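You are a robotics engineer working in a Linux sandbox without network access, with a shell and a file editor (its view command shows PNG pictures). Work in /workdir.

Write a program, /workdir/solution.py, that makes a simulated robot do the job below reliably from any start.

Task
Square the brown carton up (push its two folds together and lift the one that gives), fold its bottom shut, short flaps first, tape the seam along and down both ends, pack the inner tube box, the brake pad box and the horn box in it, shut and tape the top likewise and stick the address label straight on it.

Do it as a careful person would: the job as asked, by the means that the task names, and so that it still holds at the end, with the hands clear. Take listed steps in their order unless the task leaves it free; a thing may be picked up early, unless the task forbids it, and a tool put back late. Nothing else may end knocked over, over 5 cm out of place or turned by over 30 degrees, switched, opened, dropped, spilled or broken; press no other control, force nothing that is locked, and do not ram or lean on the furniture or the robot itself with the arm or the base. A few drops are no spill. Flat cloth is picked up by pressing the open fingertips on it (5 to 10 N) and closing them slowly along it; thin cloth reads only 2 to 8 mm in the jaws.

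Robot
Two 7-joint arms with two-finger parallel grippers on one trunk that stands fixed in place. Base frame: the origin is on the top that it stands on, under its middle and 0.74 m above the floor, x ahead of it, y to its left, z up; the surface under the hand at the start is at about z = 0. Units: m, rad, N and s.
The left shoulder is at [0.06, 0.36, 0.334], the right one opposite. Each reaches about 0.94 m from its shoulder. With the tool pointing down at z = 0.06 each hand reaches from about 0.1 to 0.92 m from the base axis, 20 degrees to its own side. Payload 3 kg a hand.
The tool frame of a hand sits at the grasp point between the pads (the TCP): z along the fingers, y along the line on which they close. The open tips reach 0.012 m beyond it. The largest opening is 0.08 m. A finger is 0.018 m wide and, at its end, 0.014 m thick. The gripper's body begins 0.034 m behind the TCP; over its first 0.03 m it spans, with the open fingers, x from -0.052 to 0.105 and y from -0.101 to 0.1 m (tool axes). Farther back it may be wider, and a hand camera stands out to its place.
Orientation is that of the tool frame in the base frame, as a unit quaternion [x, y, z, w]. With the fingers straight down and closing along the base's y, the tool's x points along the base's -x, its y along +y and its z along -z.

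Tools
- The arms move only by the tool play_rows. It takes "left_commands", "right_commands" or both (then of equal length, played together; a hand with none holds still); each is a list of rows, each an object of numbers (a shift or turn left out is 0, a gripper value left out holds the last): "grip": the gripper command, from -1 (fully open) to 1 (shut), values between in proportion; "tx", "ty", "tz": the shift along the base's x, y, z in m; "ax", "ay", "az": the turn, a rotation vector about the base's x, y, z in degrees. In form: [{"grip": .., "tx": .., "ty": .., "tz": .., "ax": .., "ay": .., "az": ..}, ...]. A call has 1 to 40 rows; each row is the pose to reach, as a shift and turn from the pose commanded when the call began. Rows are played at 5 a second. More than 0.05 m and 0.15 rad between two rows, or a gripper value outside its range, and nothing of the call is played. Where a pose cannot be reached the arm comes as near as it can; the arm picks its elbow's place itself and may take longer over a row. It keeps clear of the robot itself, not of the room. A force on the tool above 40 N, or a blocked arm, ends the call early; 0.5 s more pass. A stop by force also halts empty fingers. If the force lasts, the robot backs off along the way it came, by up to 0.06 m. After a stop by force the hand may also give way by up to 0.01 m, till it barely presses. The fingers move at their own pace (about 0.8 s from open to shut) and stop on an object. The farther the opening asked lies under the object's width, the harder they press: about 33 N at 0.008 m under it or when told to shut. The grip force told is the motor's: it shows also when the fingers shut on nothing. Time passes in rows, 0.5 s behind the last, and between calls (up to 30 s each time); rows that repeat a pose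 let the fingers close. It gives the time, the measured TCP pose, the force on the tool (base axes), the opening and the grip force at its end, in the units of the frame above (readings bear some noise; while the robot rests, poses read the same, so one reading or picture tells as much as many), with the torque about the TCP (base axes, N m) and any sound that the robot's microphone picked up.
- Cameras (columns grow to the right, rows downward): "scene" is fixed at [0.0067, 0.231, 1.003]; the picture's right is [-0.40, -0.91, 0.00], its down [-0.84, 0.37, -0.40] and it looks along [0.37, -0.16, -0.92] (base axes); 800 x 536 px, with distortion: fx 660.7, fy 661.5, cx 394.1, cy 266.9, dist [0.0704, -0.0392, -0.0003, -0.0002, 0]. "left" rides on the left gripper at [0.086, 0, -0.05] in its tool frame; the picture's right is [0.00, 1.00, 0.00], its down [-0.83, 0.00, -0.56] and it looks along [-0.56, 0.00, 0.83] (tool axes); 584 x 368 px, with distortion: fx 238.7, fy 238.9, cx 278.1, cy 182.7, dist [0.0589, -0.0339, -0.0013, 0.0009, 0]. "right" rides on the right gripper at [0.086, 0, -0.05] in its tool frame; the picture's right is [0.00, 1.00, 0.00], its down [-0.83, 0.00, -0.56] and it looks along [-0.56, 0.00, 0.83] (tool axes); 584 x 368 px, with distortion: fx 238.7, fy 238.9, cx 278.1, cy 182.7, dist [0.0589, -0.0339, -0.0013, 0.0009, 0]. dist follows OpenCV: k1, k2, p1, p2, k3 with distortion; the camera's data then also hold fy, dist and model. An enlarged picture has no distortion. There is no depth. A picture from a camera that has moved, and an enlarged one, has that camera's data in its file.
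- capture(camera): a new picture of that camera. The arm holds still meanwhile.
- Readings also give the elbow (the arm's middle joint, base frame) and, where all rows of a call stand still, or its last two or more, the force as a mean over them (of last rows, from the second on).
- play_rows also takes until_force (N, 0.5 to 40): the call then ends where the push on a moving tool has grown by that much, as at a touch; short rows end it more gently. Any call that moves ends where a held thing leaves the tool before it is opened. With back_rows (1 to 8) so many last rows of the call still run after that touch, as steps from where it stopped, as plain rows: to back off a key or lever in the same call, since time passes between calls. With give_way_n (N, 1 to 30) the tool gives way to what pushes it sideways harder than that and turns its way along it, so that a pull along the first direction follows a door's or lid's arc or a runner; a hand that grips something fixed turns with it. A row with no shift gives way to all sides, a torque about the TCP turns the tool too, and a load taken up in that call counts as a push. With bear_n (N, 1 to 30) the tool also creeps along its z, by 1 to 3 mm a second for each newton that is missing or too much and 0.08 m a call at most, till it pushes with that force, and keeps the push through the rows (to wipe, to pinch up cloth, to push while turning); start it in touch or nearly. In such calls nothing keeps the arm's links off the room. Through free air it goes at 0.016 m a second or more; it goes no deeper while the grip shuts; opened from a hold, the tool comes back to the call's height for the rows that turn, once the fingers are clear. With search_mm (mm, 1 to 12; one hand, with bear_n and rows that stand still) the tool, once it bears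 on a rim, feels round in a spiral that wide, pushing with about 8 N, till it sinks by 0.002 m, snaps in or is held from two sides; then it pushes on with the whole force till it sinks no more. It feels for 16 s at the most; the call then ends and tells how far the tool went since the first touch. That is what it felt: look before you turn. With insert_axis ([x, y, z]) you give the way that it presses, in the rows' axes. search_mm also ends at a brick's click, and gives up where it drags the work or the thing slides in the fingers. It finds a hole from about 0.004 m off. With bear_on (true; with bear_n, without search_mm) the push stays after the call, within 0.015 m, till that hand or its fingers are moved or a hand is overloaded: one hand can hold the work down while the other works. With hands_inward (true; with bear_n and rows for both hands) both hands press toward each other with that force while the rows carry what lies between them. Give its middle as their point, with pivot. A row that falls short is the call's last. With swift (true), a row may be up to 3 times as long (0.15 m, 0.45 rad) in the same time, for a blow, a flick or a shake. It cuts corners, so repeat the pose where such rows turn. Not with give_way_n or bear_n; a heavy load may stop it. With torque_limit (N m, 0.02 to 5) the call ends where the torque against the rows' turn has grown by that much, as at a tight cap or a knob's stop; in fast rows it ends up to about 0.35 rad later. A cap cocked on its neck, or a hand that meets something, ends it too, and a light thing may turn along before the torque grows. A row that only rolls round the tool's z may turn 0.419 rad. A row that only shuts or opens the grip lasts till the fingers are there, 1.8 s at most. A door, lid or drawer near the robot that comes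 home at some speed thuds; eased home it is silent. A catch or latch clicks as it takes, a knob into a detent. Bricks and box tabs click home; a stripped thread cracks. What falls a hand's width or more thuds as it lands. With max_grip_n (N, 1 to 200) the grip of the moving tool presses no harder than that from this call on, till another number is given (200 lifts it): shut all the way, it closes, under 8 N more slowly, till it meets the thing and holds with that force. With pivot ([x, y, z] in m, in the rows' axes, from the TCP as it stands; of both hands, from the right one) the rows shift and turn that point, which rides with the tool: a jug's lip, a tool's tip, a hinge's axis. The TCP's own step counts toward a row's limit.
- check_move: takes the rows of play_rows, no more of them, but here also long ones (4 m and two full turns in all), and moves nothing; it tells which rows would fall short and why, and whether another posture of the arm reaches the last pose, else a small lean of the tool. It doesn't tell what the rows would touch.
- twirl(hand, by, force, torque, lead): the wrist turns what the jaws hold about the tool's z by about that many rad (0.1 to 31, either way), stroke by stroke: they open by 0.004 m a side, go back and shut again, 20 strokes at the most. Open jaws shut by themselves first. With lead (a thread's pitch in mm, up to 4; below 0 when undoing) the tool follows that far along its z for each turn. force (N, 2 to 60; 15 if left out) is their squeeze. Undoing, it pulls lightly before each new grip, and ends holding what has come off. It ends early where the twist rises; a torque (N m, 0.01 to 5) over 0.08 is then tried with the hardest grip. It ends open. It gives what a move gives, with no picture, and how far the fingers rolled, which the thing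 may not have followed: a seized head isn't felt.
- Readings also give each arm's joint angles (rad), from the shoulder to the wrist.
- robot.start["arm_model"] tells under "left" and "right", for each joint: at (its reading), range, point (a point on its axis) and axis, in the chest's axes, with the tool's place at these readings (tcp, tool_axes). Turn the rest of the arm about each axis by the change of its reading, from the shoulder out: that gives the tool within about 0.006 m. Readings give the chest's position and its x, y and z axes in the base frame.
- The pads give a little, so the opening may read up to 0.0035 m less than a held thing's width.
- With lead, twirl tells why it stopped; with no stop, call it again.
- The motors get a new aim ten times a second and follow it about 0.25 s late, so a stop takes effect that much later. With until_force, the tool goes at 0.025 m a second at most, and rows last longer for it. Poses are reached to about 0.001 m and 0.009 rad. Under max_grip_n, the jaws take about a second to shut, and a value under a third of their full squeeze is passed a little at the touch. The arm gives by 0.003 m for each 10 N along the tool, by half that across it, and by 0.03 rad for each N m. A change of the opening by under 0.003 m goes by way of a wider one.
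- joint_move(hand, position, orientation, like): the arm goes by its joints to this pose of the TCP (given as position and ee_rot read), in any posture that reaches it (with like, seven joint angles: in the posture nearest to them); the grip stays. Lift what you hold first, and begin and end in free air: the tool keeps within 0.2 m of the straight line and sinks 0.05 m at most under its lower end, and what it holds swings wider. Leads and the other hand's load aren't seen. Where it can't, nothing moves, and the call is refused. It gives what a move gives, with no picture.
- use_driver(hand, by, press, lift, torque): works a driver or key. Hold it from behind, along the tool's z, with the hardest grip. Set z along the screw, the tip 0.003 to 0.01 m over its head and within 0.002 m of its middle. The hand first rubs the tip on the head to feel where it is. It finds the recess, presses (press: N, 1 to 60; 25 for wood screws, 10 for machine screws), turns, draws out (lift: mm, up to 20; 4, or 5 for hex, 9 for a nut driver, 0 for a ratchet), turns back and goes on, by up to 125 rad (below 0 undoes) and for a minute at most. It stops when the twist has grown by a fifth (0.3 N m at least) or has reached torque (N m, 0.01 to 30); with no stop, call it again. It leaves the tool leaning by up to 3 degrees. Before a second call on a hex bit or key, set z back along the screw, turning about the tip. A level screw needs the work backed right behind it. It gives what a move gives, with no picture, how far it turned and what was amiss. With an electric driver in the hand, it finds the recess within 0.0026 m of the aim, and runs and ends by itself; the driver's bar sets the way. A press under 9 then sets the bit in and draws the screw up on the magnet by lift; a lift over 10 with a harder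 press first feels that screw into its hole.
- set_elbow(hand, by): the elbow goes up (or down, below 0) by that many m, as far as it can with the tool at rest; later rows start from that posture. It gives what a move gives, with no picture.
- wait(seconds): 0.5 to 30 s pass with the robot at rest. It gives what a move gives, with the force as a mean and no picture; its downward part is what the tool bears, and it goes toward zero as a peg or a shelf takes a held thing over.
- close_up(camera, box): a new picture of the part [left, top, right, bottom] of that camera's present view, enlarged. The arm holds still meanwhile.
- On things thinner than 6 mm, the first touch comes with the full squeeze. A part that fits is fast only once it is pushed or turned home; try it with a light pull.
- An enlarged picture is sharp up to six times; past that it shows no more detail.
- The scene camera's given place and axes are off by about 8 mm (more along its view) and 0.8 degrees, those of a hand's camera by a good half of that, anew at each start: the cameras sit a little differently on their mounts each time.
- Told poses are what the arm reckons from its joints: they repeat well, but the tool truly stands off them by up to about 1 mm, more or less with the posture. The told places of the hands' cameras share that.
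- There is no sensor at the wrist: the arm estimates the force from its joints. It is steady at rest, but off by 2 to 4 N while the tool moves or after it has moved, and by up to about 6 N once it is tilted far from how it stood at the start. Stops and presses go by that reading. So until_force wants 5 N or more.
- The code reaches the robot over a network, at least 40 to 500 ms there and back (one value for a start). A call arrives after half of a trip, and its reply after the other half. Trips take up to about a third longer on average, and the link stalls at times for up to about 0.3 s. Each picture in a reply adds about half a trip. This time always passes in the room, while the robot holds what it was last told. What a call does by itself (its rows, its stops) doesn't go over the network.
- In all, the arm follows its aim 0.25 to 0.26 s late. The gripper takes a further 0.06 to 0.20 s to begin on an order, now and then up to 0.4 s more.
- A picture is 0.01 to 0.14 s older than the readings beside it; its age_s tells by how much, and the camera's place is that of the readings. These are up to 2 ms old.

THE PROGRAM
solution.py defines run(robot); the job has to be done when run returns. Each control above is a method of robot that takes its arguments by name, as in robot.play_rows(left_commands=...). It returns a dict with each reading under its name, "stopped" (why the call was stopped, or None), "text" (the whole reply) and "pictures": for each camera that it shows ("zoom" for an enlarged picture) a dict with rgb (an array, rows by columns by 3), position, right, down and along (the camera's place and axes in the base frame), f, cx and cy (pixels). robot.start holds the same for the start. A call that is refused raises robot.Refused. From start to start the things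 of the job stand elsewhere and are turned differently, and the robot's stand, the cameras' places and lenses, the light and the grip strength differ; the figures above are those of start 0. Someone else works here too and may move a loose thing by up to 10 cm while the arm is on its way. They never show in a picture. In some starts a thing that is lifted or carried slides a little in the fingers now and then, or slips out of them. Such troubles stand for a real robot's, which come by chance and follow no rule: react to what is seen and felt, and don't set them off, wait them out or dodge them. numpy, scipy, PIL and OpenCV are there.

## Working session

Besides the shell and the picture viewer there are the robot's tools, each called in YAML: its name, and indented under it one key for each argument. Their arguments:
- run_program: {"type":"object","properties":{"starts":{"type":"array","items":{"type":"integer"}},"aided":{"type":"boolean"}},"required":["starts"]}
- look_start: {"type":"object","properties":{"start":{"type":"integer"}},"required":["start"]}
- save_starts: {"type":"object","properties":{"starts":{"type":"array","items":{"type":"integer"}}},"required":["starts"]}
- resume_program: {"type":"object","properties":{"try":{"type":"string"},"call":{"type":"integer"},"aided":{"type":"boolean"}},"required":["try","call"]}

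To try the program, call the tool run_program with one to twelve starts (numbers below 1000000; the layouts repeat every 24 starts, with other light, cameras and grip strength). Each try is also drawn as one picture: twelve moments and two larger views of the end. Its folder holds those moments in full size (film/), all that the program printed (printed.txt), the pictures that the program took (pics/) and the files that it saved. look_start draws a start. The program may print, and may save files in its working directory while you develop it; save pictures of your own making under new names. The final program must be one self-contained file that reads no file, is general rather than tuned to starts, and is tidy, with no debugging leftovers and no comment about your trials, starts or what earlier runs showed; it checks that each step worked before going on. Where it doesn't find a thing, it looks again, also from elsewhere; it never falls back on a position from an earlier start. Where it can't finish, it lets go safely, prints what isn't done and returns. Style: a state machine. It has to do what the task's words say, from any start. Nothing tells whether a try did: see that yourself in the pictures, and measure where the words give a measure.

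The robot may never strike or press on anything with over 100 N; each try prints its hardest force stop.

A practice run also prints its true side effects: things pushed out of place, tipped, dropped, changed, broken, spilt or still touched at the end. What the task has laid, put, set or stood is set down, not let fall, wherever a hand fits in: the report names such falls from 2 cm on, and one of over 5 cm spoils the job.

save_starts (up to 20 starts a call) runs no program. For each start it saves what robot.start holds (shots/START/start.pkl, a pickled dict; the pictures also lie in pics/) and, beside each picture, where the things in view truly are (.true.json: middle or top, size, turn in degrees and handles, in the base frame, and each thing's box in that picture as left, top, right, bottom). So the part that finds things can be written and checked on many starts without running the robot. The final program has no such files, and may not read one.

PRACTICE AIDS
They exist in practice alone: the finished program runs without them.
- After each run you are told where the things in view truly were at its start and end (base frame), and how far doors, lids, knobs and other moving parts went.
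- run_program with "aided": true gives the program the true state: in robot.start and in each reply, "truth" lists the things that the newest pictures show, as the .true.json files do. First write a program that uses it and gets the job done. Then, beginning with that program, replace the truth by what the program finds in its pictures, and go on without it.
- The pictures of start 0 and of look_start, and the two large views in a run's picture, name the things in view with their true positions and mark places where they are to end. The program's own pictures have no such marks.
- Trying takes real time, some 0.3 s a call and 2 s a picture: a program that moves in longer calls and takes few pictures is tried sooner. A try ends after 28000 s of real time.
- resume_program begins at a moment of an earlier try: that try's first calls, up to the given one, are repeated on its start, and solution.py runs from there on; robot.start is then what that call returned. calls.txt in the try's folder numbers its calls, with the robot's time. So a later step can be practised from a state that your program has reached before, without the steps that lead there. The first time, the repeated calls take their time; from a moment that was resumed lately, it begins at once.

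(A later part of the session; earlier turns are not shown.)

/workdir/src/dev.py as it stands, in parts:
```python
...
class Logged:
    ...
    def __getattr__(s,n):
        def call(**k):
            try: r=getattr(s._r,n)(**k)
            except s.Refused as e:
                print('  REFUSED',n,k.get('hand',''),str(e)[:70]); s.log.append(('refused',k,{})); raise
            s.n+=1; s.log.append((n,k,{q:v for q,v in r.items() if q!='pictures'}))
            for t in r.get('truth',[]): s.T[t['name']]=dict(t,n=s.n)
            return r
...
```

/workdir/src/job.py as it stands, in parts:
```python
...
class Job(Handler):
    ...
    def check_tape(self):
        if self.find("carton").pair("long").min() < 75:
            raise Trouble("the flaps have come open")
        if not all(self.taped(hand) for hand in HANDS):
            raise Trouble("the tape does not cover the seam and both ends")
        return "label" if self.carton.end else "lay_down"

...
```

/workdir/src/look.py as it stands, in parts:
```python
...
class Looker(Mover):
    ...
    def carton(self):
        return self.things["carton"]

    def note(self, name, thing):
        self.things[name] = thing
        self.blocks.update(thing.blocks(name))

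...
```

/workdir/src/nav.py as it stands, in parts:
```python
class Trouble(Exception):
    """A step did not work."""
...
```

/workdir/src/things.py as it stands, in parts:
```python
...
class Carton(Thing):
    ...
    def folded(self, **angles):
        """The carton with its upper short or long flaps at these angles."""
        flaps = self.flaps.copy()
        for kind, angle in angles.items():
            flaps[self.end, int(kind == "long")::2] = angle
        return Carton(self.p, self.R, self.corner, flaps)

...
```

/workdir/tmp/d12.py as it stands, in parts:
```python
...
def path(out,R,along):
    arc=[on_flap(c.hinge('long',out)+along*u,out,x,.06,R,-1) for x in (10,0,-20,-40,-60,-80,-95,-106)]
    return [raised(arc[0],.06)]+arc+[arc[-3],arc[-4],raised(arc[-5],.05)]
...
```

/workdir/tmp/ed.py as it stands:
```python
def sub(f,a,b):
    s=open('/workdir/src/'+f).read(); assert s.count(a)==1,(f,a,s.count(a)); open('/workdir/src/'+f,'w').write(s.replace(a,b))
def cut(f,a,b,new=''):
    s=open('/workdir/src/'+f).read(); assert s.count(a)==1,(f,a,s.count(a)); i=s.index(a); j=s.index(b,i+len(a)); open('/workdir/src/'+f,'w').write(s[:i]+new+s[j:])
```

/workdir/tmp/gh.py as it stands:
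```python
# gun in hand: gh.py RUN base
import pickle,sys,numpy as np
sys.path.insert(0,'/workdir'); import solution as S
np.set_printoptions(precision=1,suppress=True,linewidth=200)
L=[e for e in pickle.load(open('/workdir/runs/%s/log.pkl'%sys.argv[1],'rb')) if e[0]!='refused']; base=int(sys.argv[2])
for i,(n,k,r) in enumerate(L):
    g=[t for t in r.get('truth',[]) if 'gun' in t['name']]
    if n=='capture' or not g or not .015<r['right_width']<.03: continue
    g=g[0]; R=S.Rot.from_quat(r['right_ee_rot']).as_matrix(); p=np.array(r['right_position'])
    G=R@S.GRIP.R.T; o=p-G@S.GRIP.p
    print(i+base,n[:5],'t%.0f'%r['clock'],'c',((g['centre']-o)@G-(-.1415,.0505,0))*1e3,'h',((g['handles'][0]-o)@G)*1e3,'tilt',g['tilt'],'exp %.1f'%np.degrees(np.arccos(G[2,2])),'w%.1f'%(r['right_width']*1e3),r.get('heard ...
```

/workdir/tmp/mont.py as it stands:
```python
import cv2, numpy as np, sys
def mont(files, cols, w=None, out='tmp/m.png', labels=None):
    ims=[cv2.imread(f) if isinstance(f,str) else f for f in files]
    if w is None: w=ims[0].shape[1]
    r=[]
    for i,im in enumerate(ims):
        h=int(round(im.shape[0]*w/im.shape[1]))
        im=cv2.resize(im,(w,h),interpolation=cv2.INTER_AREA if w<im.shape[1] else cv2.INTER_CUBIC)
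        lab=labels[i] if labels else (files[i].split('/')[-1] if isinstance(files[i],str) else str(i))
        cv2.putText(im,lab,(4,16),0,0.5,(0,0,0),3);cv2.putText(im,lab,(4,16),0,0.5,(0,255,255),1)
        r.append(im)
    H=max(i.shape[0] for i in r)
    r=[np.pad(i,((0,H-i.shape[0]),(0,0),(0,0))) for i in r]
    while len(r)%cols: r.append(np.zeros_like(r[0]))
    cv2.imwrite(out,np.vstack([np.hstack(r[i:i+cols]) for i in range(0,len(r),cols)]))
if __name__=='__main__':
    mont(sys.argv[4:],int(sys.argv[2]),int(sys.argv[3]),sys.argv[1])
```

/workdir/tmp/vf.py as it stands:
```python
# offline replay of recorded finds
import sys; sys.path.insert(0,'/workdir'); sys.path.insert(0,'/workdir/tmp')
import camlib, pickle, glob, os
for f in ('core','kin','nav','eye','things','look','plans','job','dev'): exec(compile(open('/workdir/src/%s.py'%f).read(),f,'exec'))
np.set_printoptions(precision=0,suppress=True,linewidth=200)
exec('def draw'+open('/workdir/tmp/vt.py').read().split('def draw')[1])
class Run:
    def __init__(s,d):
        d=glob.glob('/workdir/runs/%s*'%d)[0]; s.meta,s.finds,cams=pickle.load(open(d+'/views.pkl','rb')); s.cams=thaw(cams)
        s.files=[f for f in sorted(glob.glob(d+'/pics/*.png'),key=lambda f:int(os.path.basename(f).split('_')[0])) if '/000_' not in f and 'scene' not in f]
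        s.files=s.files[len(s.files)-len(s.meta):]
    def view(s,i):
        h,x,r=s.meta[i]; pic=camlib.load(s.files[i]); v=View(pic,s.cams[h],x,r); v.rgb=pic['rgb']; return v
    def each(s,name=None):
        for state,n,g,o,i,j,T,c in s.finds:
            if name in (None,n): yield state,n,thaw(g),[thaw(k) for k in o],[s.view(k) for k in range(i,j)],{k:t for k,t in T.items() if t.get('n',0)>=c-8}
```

resume_program:
  try: "045_start12"
  call: 200
  aided: true

```text
start 12: the program ran to its end; ended at 761 s after 147 calls; force stops 0; side effects: none; picture: runs/047_start12/film.png
truly, at the start (base frame, m): brown carton middle [0.371, 0.019, 0.002], turned -94.0 degrees; inner tube box middle [0.284, 0.276, 0.025], turned 4.0 degrees; brown carton inside top [0.327, 0.022, 0.084], turned -94.0 degrees; brake pad box middle [0.227, 0.378, 0.015], turned -121.0 degrees; horn box middle [0.392, 0.42, 0.023], turned -157.0 degrees; address label middle [0.499, 0.243, 0.075], turned -87.0 degrees; carton leaflet middle [0.634, -0.075, 0.133], turned -89.0 degrees; brown carton front top flap middle [0.462, 0.014, 0.002], turned to 0.0 degrees (shut 90.0, open 0.0); brown carton left top flap middle [0.461, 0.049, 0.008], turned to 0.0 degrees (shut 90.0, open 0.0); brown carton back top flap middle [0.452, -0.146, 0.011], turned to 0.0 degrees (shut 90.0, open 0.0); brown carton left wall middle [0.373, 0.054, 0.008], turned to 2.0 degrees (shut 90.0, open 0.0); brown carton back wall middle [0.361, -0.14, 0.011], turned to 178.0 degrees (shut 90.0, open 0.0); label feeder middle [0.525, 0.244, 0.038], turned -87.0 degrees; brown carton left bottom flap middle [0.286, 0.06, 0.008], turned to 0.0 degrees (shut 90.0, open 0.0); brown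 carton front bottom flap middle [0.28, 0.025, 0.002], turned to 0.0 degrees (shut 90.0, open 0.0); brown carton back bottom flap middle [0.27, -0.134, 0.011], turned to 0.0 degrees (shut 90.0, open 0.0)
truly, at the end (base frame, m): brown carton middle [0.355, 0.002, 0.052], turned -90.0 degrees; inner tube box middle [0.521, 0.42, 0.025], turned 90.0 degrees; brown carton inside top [0.273, 0.002, 0.008], turned -90.0 degrees; brake pad box middle [0.268, 0.499, 0.015], turned -180.0 degrees; horn box middle [0.392, 0.42, 0.023], turned -157.0 degrees; address label middle [0.499, 0.243, 0.075], turned -87.0 degrees; brown carton right top flap middle [0.274, -0.118, 0.14], turned to -0.0 degrees (shut 90.0, open 0.0); brown carton front top flap middle [0.354, 0.002, 0.144], turned to 1.0 degrees (shut 90.0, open 0.0); brown carton back top flap middle [0.192, -0.005, 0.144], turned to 0.4 degrees (shut 90.0, open 0.0); brown carton left top flap middle [0.272, 0.116, 0.14], turned to 0.0 degrees (shut 90.0, open 0.0); brown carton right wall middle [0.273, -0.118, 0.052], turned to 87.8 degrees (shut 90.0, open 0.0); brown carton back wall middle [0.191, -0.005, 0.052], turned to 92.2 degrees (shut 90.0, open 0.0); brown carton right bottom flap middle [0.272, -0.078, 0.006], turned to 89.8 degrees (shut 90.0, open 0.0); brown carton left wall middle [0.272, 0.116, 0.052], turned to 87.8 degrees (shut 90.0, open 0.0); brown carton front bottom flap middle [0.314, 0.002, 0.002], turned to 90.1 degrees (shut 90.0, open 0.0); brown carton back bottom flap middle [0.232, -0.005, 0.002], turned to 90.1 degrees (shut 90.0, open 0.0)
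truly, parts that move: brown carton front top flap turns from 90 (shut) to 0 (open) degrees: 0 at the start, 0 to 1.3 on the way, 1 at the end; brown carton left top flap turns from 90 (shut) to 0 (open) degrees: 0 at the start, 0 to 0 on the way, 0 at the end; brown carton back top flap turns from 90 (shut) to 0 (open) degrees: 0 at the start, 0 to 2.3 on the way, 0.4 at the end; brown carton left wall turns from 90 (shut) to 0 (open) degrees: 2 at the start, 2 to 87.9 on the way, 87.8 at the end; brown carton back wall turns from 90 (shut) to 0 (open) degrees: 178 at the start, 92.2 to 178 on the way, 92.2 at the end; brown carton left bottom flap turns from 90 (shut) to 0 (open) degrees: 0 at the start, 0 to 99.8 on the way, 89.8 at the end; brown carton front bottom flap turns from 90 (shut) to 0 (open) degrees: 0 at the start, -64.6 to 90.3 on the way, 90.1 at the end; brown carton back bottom flap turns from 90 (shut) to 0 (open) degrees: 0 at the start, -60 to 90.3 on the way, 90.1 at the end
; nothing moved
  REFUSED joint_move left it found no way there; nothing moved
200 fold_long: [#0 25] 
    l[-1 -2 8] r[-1 -0 -1] c[277 3 131] -1 a88 [101 -60 100 -62]  
    l[-1 -1 0] r[ 1 -4 25] c[273 5 131] 1 a88 [ 90 90 90 -58]  
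    l[-0 -1 1] r[ 1 -3 25] c[273 5 131] 1 a88 [ 90 90 90 -58]  [#0 25] 
    l[-6 -2 6] c[275 5 131] 1 a88 [ 90 90 90 -65]  
    l[-5 3 5] c[274 5 131] 1 a88 [90 90 90 84]  
    l[-4 -1 2] c[274 5 131] 1 a88 [90 90 90 85]  
    l[-3 5 14] c[274 5 131] 1 a88 [90 90 90 90]  
    r[ 2 2 -0] c[275 5 132] 1 a88 [90 90 90 90]  (274,4,0 a88 m0.92) err(-0.9,-0.1,1.1,-0.8 a0) fl[90 90 88 90]/[90 90 90 90]
235 tape: gun err(-2.2,-0.8,-0) m0.87 [#0 15 |r joints 28@3/7 at gun roll 5] 
    r[ 0 1 -1] c[275 4 131] 1 a88 [90 90 90 90]  r-gun w21.9 hw21.6(x2.3 z0.4 a0.2) 
    r[ 1 1 -4] c[275 4 131] 1 a88 [90 90 90 90]  
    r[ 1 0 -5] c[275 4 131] 1 a88 [90 90 90 90]  [#0 25] hw22.6(x1.9 z-0.5 a2.9) 
    r[ 0 6 -5] c[274 4 131] 1 a88 [90 90 90 90]  
    r[ 0 8 -6] c[274 4 131] 1 a88 [90 90 90 90]  
    r[ 1 10 -6] c[274 4 131] 1 a88 [90 90 90 90] rip 
    r[-1 7 10] c[274 4 131] 1 a88 [90 90 90 90] rip 
    r[-2 6 0] c[274 4 131] 1 a88 [90 90 90 90] rip, rip, rip, rip,  [#1 25] 
    l[-1 -0 1] c[274 3 131] 1 a88 [90 90 90 90]  
    l[-2 3 7] c[275 3 131] 1 a88 [90 90 90 90]  
    r[-1 0 -5] c[275 3 131] 1 a88 [90 90 90 90] rip, rip 
    r[-0 2 -5] c[275 4 131] 1 a88 [90 90 90 90] snap 
    l[-1 -2 -0] r[-0 5 -5] c[274 6 132] 1 a88 [90 90 90 90]  
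    r[-0 2 -2] c[275 6 132] 1 a88 [90 nan nan nan]  put[ 30. -45.] 
    r[ 0 0 -0] c[275 6 132] 1 a88 [90 nan nan nan] 
282 check_tape: (276,5,1 a88 m0.80) err(2.0,-0.9,0.9,0.1 a-0) fl[89 84 87 85]/[90 90 90 90]
299 lay_down: [#3 20] 
    l[ 1 -1 0] r[0 4 2] c[274 6 132] 1 a88 [90 90 90 90]  
    l[ 0 6 -0] r[-1 -4 0] c[275 5 132] 1 a88 [90 90 90 90]  
    l[ 0 6 -1] r[ 1 -3 -2] c[277 5 140] 1 a88 [90 90 90 90]  
    l[-0 7 0] r[-0 -7 -0] c[349 -0 144] 0 a88  
    l[1 6 3] r[ 0 -8 2] c[292 -1 84] 0 a88  
    l[ 0 -2 1] r[0 1 0] c[292 -1 84] 0 a88  
    l[-0 -1 2] r[-1 1 -0] c[292 -1 84] 0 a88  (293,-1,-1 a88 m0.88) err(1.4,-0.4,0.4,-0.7 a0)
325 stand_up: [#0 25] 
    r[0 3 1] c[292 -1 84] 0 a88  
    r[-0 -2 8] c[273 -1 52] 0 a88 [-0 0 0 1]  
    r[-1 0 2] c[273 -1 52] 0 a88 [-0 0 0 1]  (276,-2,-1 a88 m0.63) err(3.5,-0.6,9.3,-0.9 a-0) fl[ 7 4 7 30]/[-0 0 0 1]
345 spread_long: [#0 -10 apart -7 arms -10 |l pole -4@9/15 |r self 27@0/15]
spread_long: it is out of reach
CRASH RuntimeError('no recovery')
```

```bash
cd /workdir; python3 - <<'E'
import sys; sys.path.insert(0,'/workdir/tmp')
from ed import *
sub('job.py','''            raise Trouble("the flaps have come open")
''','''            raise Trouble("the flaps have come open")
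        self.note("carton", self.carton.folded(short=90, long=90))
''')
sub('dev.py',"print('  REFUSED',n,k.get('hand',''),str(e)[:70]); s.log","('no way there' in str(e) or print('  REFUSED',n,k.get('hand',''),str(e)[:70])); s.log")
E
./b.sh 'ONCE=True;LOUD=("pack","fold_short","fold_long","label")' 047_start12 282
```

```text
(no output)
```

resume_program:
  try: "047_start12"
  call: 282
  aided: true

```text
start 12: the program ran to its end; ended at 702 s after 42 calls; force stops 4, the hardest at 44 N; side effects: none; picture: runs/048_start12/film.png
truly, at the start (base frame, m): brown carton middle [0.371, 0.019, 0.002], turned -94.0 degrees; inner tube box middle [0.284, 0.276, 0.025], turned 4.0 degrees; brown carton inside top [0.327, 0.022, 0.084], turned -94.0 degrees; brake pad box middle [0.227, 0.378, 0.015], turned -121.0 degrees; horn box middle [0.392, 0.42, 0.023], turned -157.0 degrees; address label middle [0.499, 0.243, 0.075], turned -87.0 degrees; carton leaflet middle [0.634, -0.075, 0.133], turned -89.0 degrees; brown carton front top flap middle [0.462, 0.014, 0.002], turned to 0.0 degrees (shut 90.0, open 0.0); brown carton left top flap middle [0.461, 0.049, 0.008], turned to 0.0 degrees (shut 90.0, open 0.0); brown carton back top flap middle [0.452, -0.146, 0.011], turned to 0.0 degrees (shut 90.0, open 0.0); brown carton left wall middle [0.373, 0.054, 0.008], turned to 2.0 degrees (shut 90.0, open 0.0); brown carton back wall middle [0.361, -0.14, 0.011], turned to 178.0 degrees (shut 90.0, open 0.0); label feeder middle [0.525, 0.244, 0.038], turned -87.0 degrees; brown carton left bottom flap middle [0.286, 0.06, 0.008], turned to 0.0 degrees (shut 90.0, open 0.0); brown carton front bottom flap middle [0.28, 0.025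, 0.002], turned to 0.0 degrees (shut 90.0, open 0.0); brown carton back bottom flap middle [0.27, -0.134, 0.011], turned to 0.0 degrees (shut 90.0, open 0.0)
truly, at the end (base frame, m): brown carton middle [0.154, -0.318, 0.132], turned -77.0 degrees; inner tube box middle [0.521, 0.42, 0.025], turned 90.0 degrees; brown carton inside top [0.234, -0.3, 0.176], turned -77.0 degrees; brake pad box middle [0.268, 0.499, 0.015], turned -180.0 degrees; horn box middle [0.392, 0.42, 0.023], turned -157.0 degrees; brown carton left bottom flap middle [0.216, -0.229, 0.178], turned to 89.7 degrees (shut 90.0, open 0.0); brown carton back bottom flap middle [0.275, -0.297, 0.182], turned to 89.9 degrees (shut 90.0, open 0.0); brown carton front bottom flap middle [0.194, -0.309, 0.182], turned to 89.8 degrees (shut 90.0, open 0.0); brown carton left wall middle [0.209, -0.189, 0.132], turned to 87.6 degrees (shut 90.0, open 0.0); brown carton right bottom flap middle [0.253, -0.377, 0.178], turned to 89.7 degrees (shut 90.0, open 0.0); brown carton back wall middle [0.315, -0.288, 0.132], turned to 92.4 degrees (shut 90.0, open 0.0); brown carton left top flap middle [0.209, -0.189, 0.044], turned to 0.0 degrees (shut 90.0, open 0.0); brown carton right wall middle [0.26, -0.417, 0.132], turned to 87.6 degrees (shut 90.0, open 0.0); red tape gun middle [0.377, -0.216, 0.087], turned 13.0 degrees; brown carton back top flap middle [0.315, -0.288, 0.04], turned to -0.7 degrees (shut 90.0, open 0.0); brown carton front top flap middle [0.155, -0.318, 0.04], turned to 0.8 degrees (shut 90.0, open 0.0)
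truly, parts that move: brown carton front top flap turns from 90 (shut) to 0 (open) degrees: 0 at the start, -0.9 to 1.3 on the way, 0.8 at the end; brown carton left top flap turns from 90 (shut) to 0 (open) degrees: 0 at the start, 0 to 0 on the way, 0 at the end; brown carton back top flap turns from 90 (shut) to 0 (open) degrees: 0 at the start, -1.3 to 2.5 on the way, -0.7 at the end; brown carton left wall turns from 90 (shut) to 0 (open) degrees: 2 at the start, 2 to 87.9 on the way, 87.6 at the end; brown carton back wall turns from 90 (shut) to 0 (open) degrees: 178 at the start, 92.1 to 178 on the way, 92.4 at the end; brown carton left bottom flap turns from 90 (shut) to 0 (open) degrees: 0 at the start, 0 to 99.7 on the way, 89.7 at the end; brown carton front bottom flap turns from 90 (shut) to 0 (open) degrees: 0 at the start, -65.9 to 90.3 on the way, 89.8 at the end; brown carton back bottom flap turns from 90 (shut) to 0 (open) degrees: 0 at the start, -60 to 90.3 on the way, 89.9 at the end
282 check_tape: (234,-302,13 a88 m0.53) err(-0.9,0.7,0.9,-0.1 a0) fl[90 90 81 88]/[90 90 90 90]
check_tape: the tape does not cover the seam and both ends
CRASH RuntimeError('no recovery')
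```

```bash
cd /workdir; ls runs/048_start12/film; sed -n 244,284p runs/048_start12/calls.txt | tr '\n' ';'; echo;  sed -n 244,284p runs/047_start12/calls.txt | tr '\n' ';'; python3 tmp/mont.py tmp/a.png 2 700 runs/048_start12/film/1[01]*
```

```text
00_429s.png
01_454s.png
02_480s.png
03_506s.png
04_536s.png
05_565s.png
06_565s.png
07_597s.png
08_629s.png
09_663s.png
10_700s.png
11_702s.png
244 538.9 s wait;245 539.2 s capture;246 541.1 s play_rows;247 542.8 s play_rows;248 544.1 s wait;249 544.3 s capture;250 545.8 s play_rows;251 547.5 s play_rows;252 550.7 s joint_move;253 553.5 s joint_move;254 556.6 s joint_move;255 558.1 s joint_move;256 559.4 s wait;257 559.6 s capture;258 562.5 s play_rows;259 565.1 s play_rows;260 566.6 s play_rows;261 571.3 s play_rows;262 573.1 s play_rows;263 576.4 s joint_move;264 578.3 s joint_move;265 580.8 s joint_move;266 582.9 s joint_move;267 585.7 s joint_move;268 594.4 s play_rows;269 597.3 s joint_move;270 598.3 s play_rows;271 599.8 s play_rows;272 601.1 s play_rows;273 607.0 s play_rows;274 610.5 s play_rows;275 613.0 s play_rows;276 616.2 s joint_move;277 617.6 s joint_move;278 620.2 s joint_move;279 621.4 s play_rows;280 623.2 s play_rows;281 624.7 s play_rows;282 626.0 s play_rows;283 628.8 s joint_move;284 631.8 s joint_move;
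244 540.0 s wait;245 540.2 s capture;246 542.1 s play_rows;247 543.7 s play_rows;248 544.9 s wait;249 545.1 s capture;250 546.6 s play_rows;251 548.4 s play_rows;252 551.5 s joint_move;253 554.2 s joint_move;254 557.2 s joint_move;255 558.8 s joint_move;256 560.0 s wait;257 560.3 s capture;258 563.2 s play_rows;259 565.8 s play_rows;260 567.3 s play_rows;261 572.0 s play_rows;262 573.8 s play_rows;263 577.1 s joint_move;264 578.9 s joint_move;265 581.4 s joint_move;266 583.8 s joint_move;267 586.5 s joint_move;268 595.3 s play_rows;269 598.2 s joint_move;270 599.1 s play_rows;271 600.7 s play_rows;272 602.0 s play_rows;273 608.6 s play_rows;274 612.1 s play_rows;275 614.6 s play_rows;276 618.5 s joint_move;277 620.1 s joint_move;278 623.7 s joint_move;279 625.7 s play_rows;280 627.6 s play_rows;281 629.2 s play_rows;282 630.3 s play_rows;283 633.5 s joint_move;284 636.9 s joint_move;
```

View /workdir/tmp/a.png

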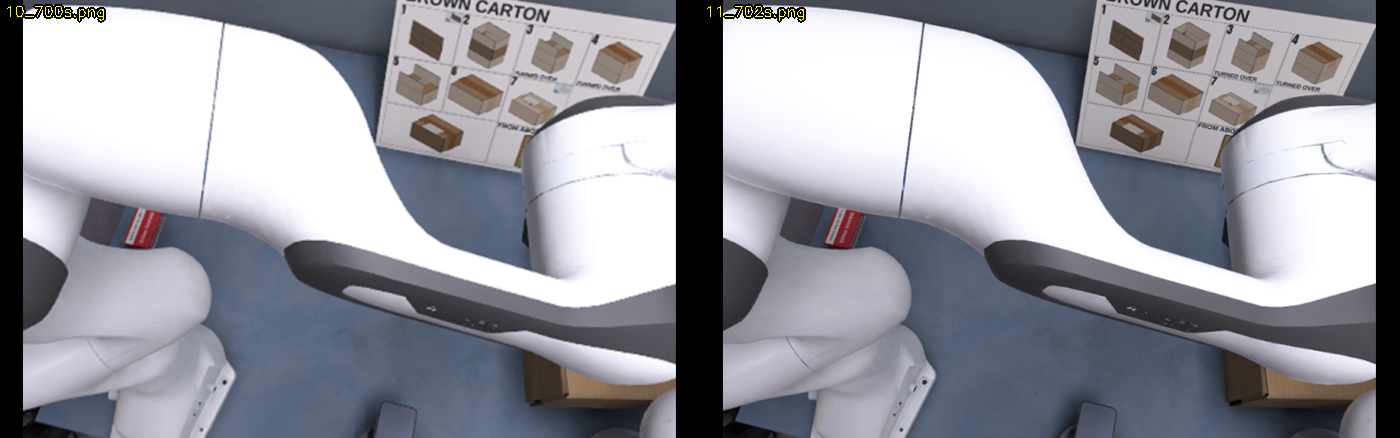

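```bash
cd /workdir && python3 tmp/mont.py tmp/a.png 2 760 runs/048_start12/film/0[6789]*; python3 tmp/gh.py 047_start12 200 | cut -c1-110 | tail -22
```

```text
265 joint t581 c [ 2.3  0.2 -2.7] h [-233.4   33.4    2.4] tilt 91 exp 88.0 w21.9 rip
266 joint t584 c [ 2.3  0.3 -2.7] h [-233.4   33.6    2.4] tilt 91 exp 88.0 w21.9 
267 joint t586 c [ 2.4  0.3 -2.8] h [-233.4   33.7    2.3] tilt 91 exp 88.0 w21.9 
268 play_ t595 c [ 2.2 -0.3 -2.5] h [-232.4   33.7    2.1] tilt 91 exp 88.7 w21.9 rip, rip, rip, rip, rip
269 joint t598 c [ 2.3 -0.4 -2.7] h [-232.3   33.7    2.1] tilt 91 exp 88.6 w21.9 
270 play_ t599 c [ 2.3 -0.4 -2.7] h [-232.3   33.7    2.1] tilt 91 exp 88.6 w21.9 
271 play_ t601 c [ 2.2 -0.3 -2.7] h [-232.4   33.7    2.1] tilt 91 exp 88.6 w21.9 
272 play_ t602 c [ 2.2 -0.3 -2.9] h [-232.4   33.7    2.1] tilt 91 exp 88.6 w21.9 
273 play_ t609 c [ 2.7  0.  -2. ] h [-233.4   33.7    2.7] tilt 90 exp 88.9 w21.9 rip, rip
274 play_ t612 c [ 2.7 -0.2 -2.4] h [-232.9   34.5    1.9] tilt 91 exp 88.4 w22.0 snap
275 play_ t615 c [ 2.8 -0.9 -2.5] h [-232.7   33.6    2.6] tilt 91 exp 88.4 w22.0 
276 joint t618 c [ 2.3 -0.5 -2.4] h [-232.5   33.5    1.7] tilt 91 exp 88.4 w22.0 
277 joint t620 c [ 3.2 -0.3 -2.4] h [-233.1   33.5    2.2] tilt 79 exp 76.8 w22.0 
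278 joint t624 c [ 1.7 -0.7 -3. ] h [-233.2   32.9    2.6] tilt 4 exp 0.3 w21.9 
279 play_ t626 c [ 1.4 -0.  -2.6] h [-233.4   33.4    3. ] tilt 4 exp 0.3 w21.9 
280 play_ t628 c [ 1.5  0.4 -0.7] h [-233.7   32.9    0.5] tilt 0 exp 0.8 w21.9 
334 joint t738 c [-323.3  -75.4 -220.9] h [-532.    32.5 -257. ] tilt 0 exp 35.1 w29.8 
335 joint t741 c [-270.1  119.9 -344. ] h [-484.7  111.1 -328.3] tilt 0 exp 12.2 w29.8 
336 joint t744 c [-269.4  119.8 -344.2] h [-484.2  111.1 -328.6] tilt 0 exp 12.1 w29.8 
340 joint t751 c [-269.5  119.7 -344.3] h [-484.3  111.  -328.7] tilt 0 exp 12.1 w29.8 
341 joint t754 c [-269.5  119.7 -344.2] h [-484.3  111.  -328.6] tilt 0 exp 12.1 w29.8 
342 joint t757 c [-151.6   94.1 -231.6] h [-386.9  143.1 -249.4] tilt 0 exp 12.6 w29.8 
```

View /workdir/tmp/a.png

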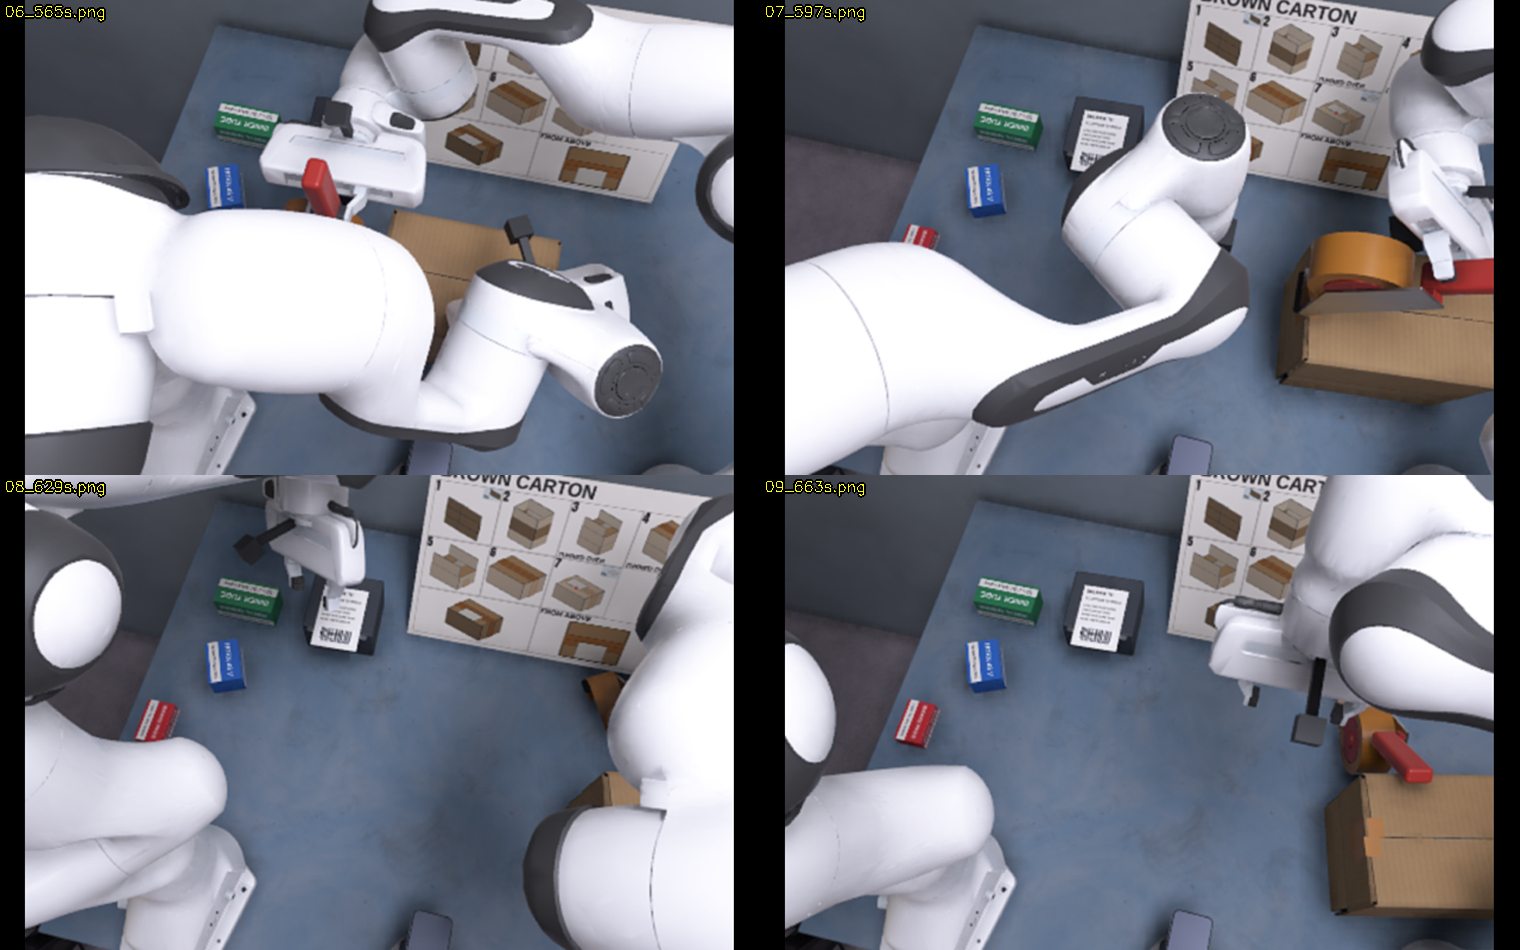

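```bash
cd /workdir; wc -l src/*.py; cat b.sh mk.sh
```

```text
   158 src/core.py
   143 src/dev.py
    32 src/devbase.py
   271 src/eye.py
   530 src/job.py
   231 src/kin.py
   192 src/look.py
   217 src/nav.py
   320 src/plans.py
   133 src/things.py
  2227 total
#!/bin/sh
# usage: ./b.sh 'python overrides' [RUN CALL]   (dev build; with RUN CALL embeds that saved state)
cd /workdir; cat src/core.py src/kin.py src/nav.py src/eye.py src/things.py src/look.py src/plans.py src/job.py src/dev.py > solution.py
echo "$1" >> solution.py
[ -n "$2" ] && python3 - "$2" "$3" >> solution.py <<'P'
import sys,pickle,zlib,base64
S=pickle.load(open('/workdir/runs/%s/states.pkl'%sys.argv[1],'rb')); n=int(sys.argv[2])
print('RESUME=%r'%base64.b64encode(zlib.compress(pickle.dumps((n,*S[n])))).decode())
P
exit 0
#!/bin/sh
# usage: ./mk.sh files...  -> solution.py
cd /workdir && cat "$@" > solution.py
```

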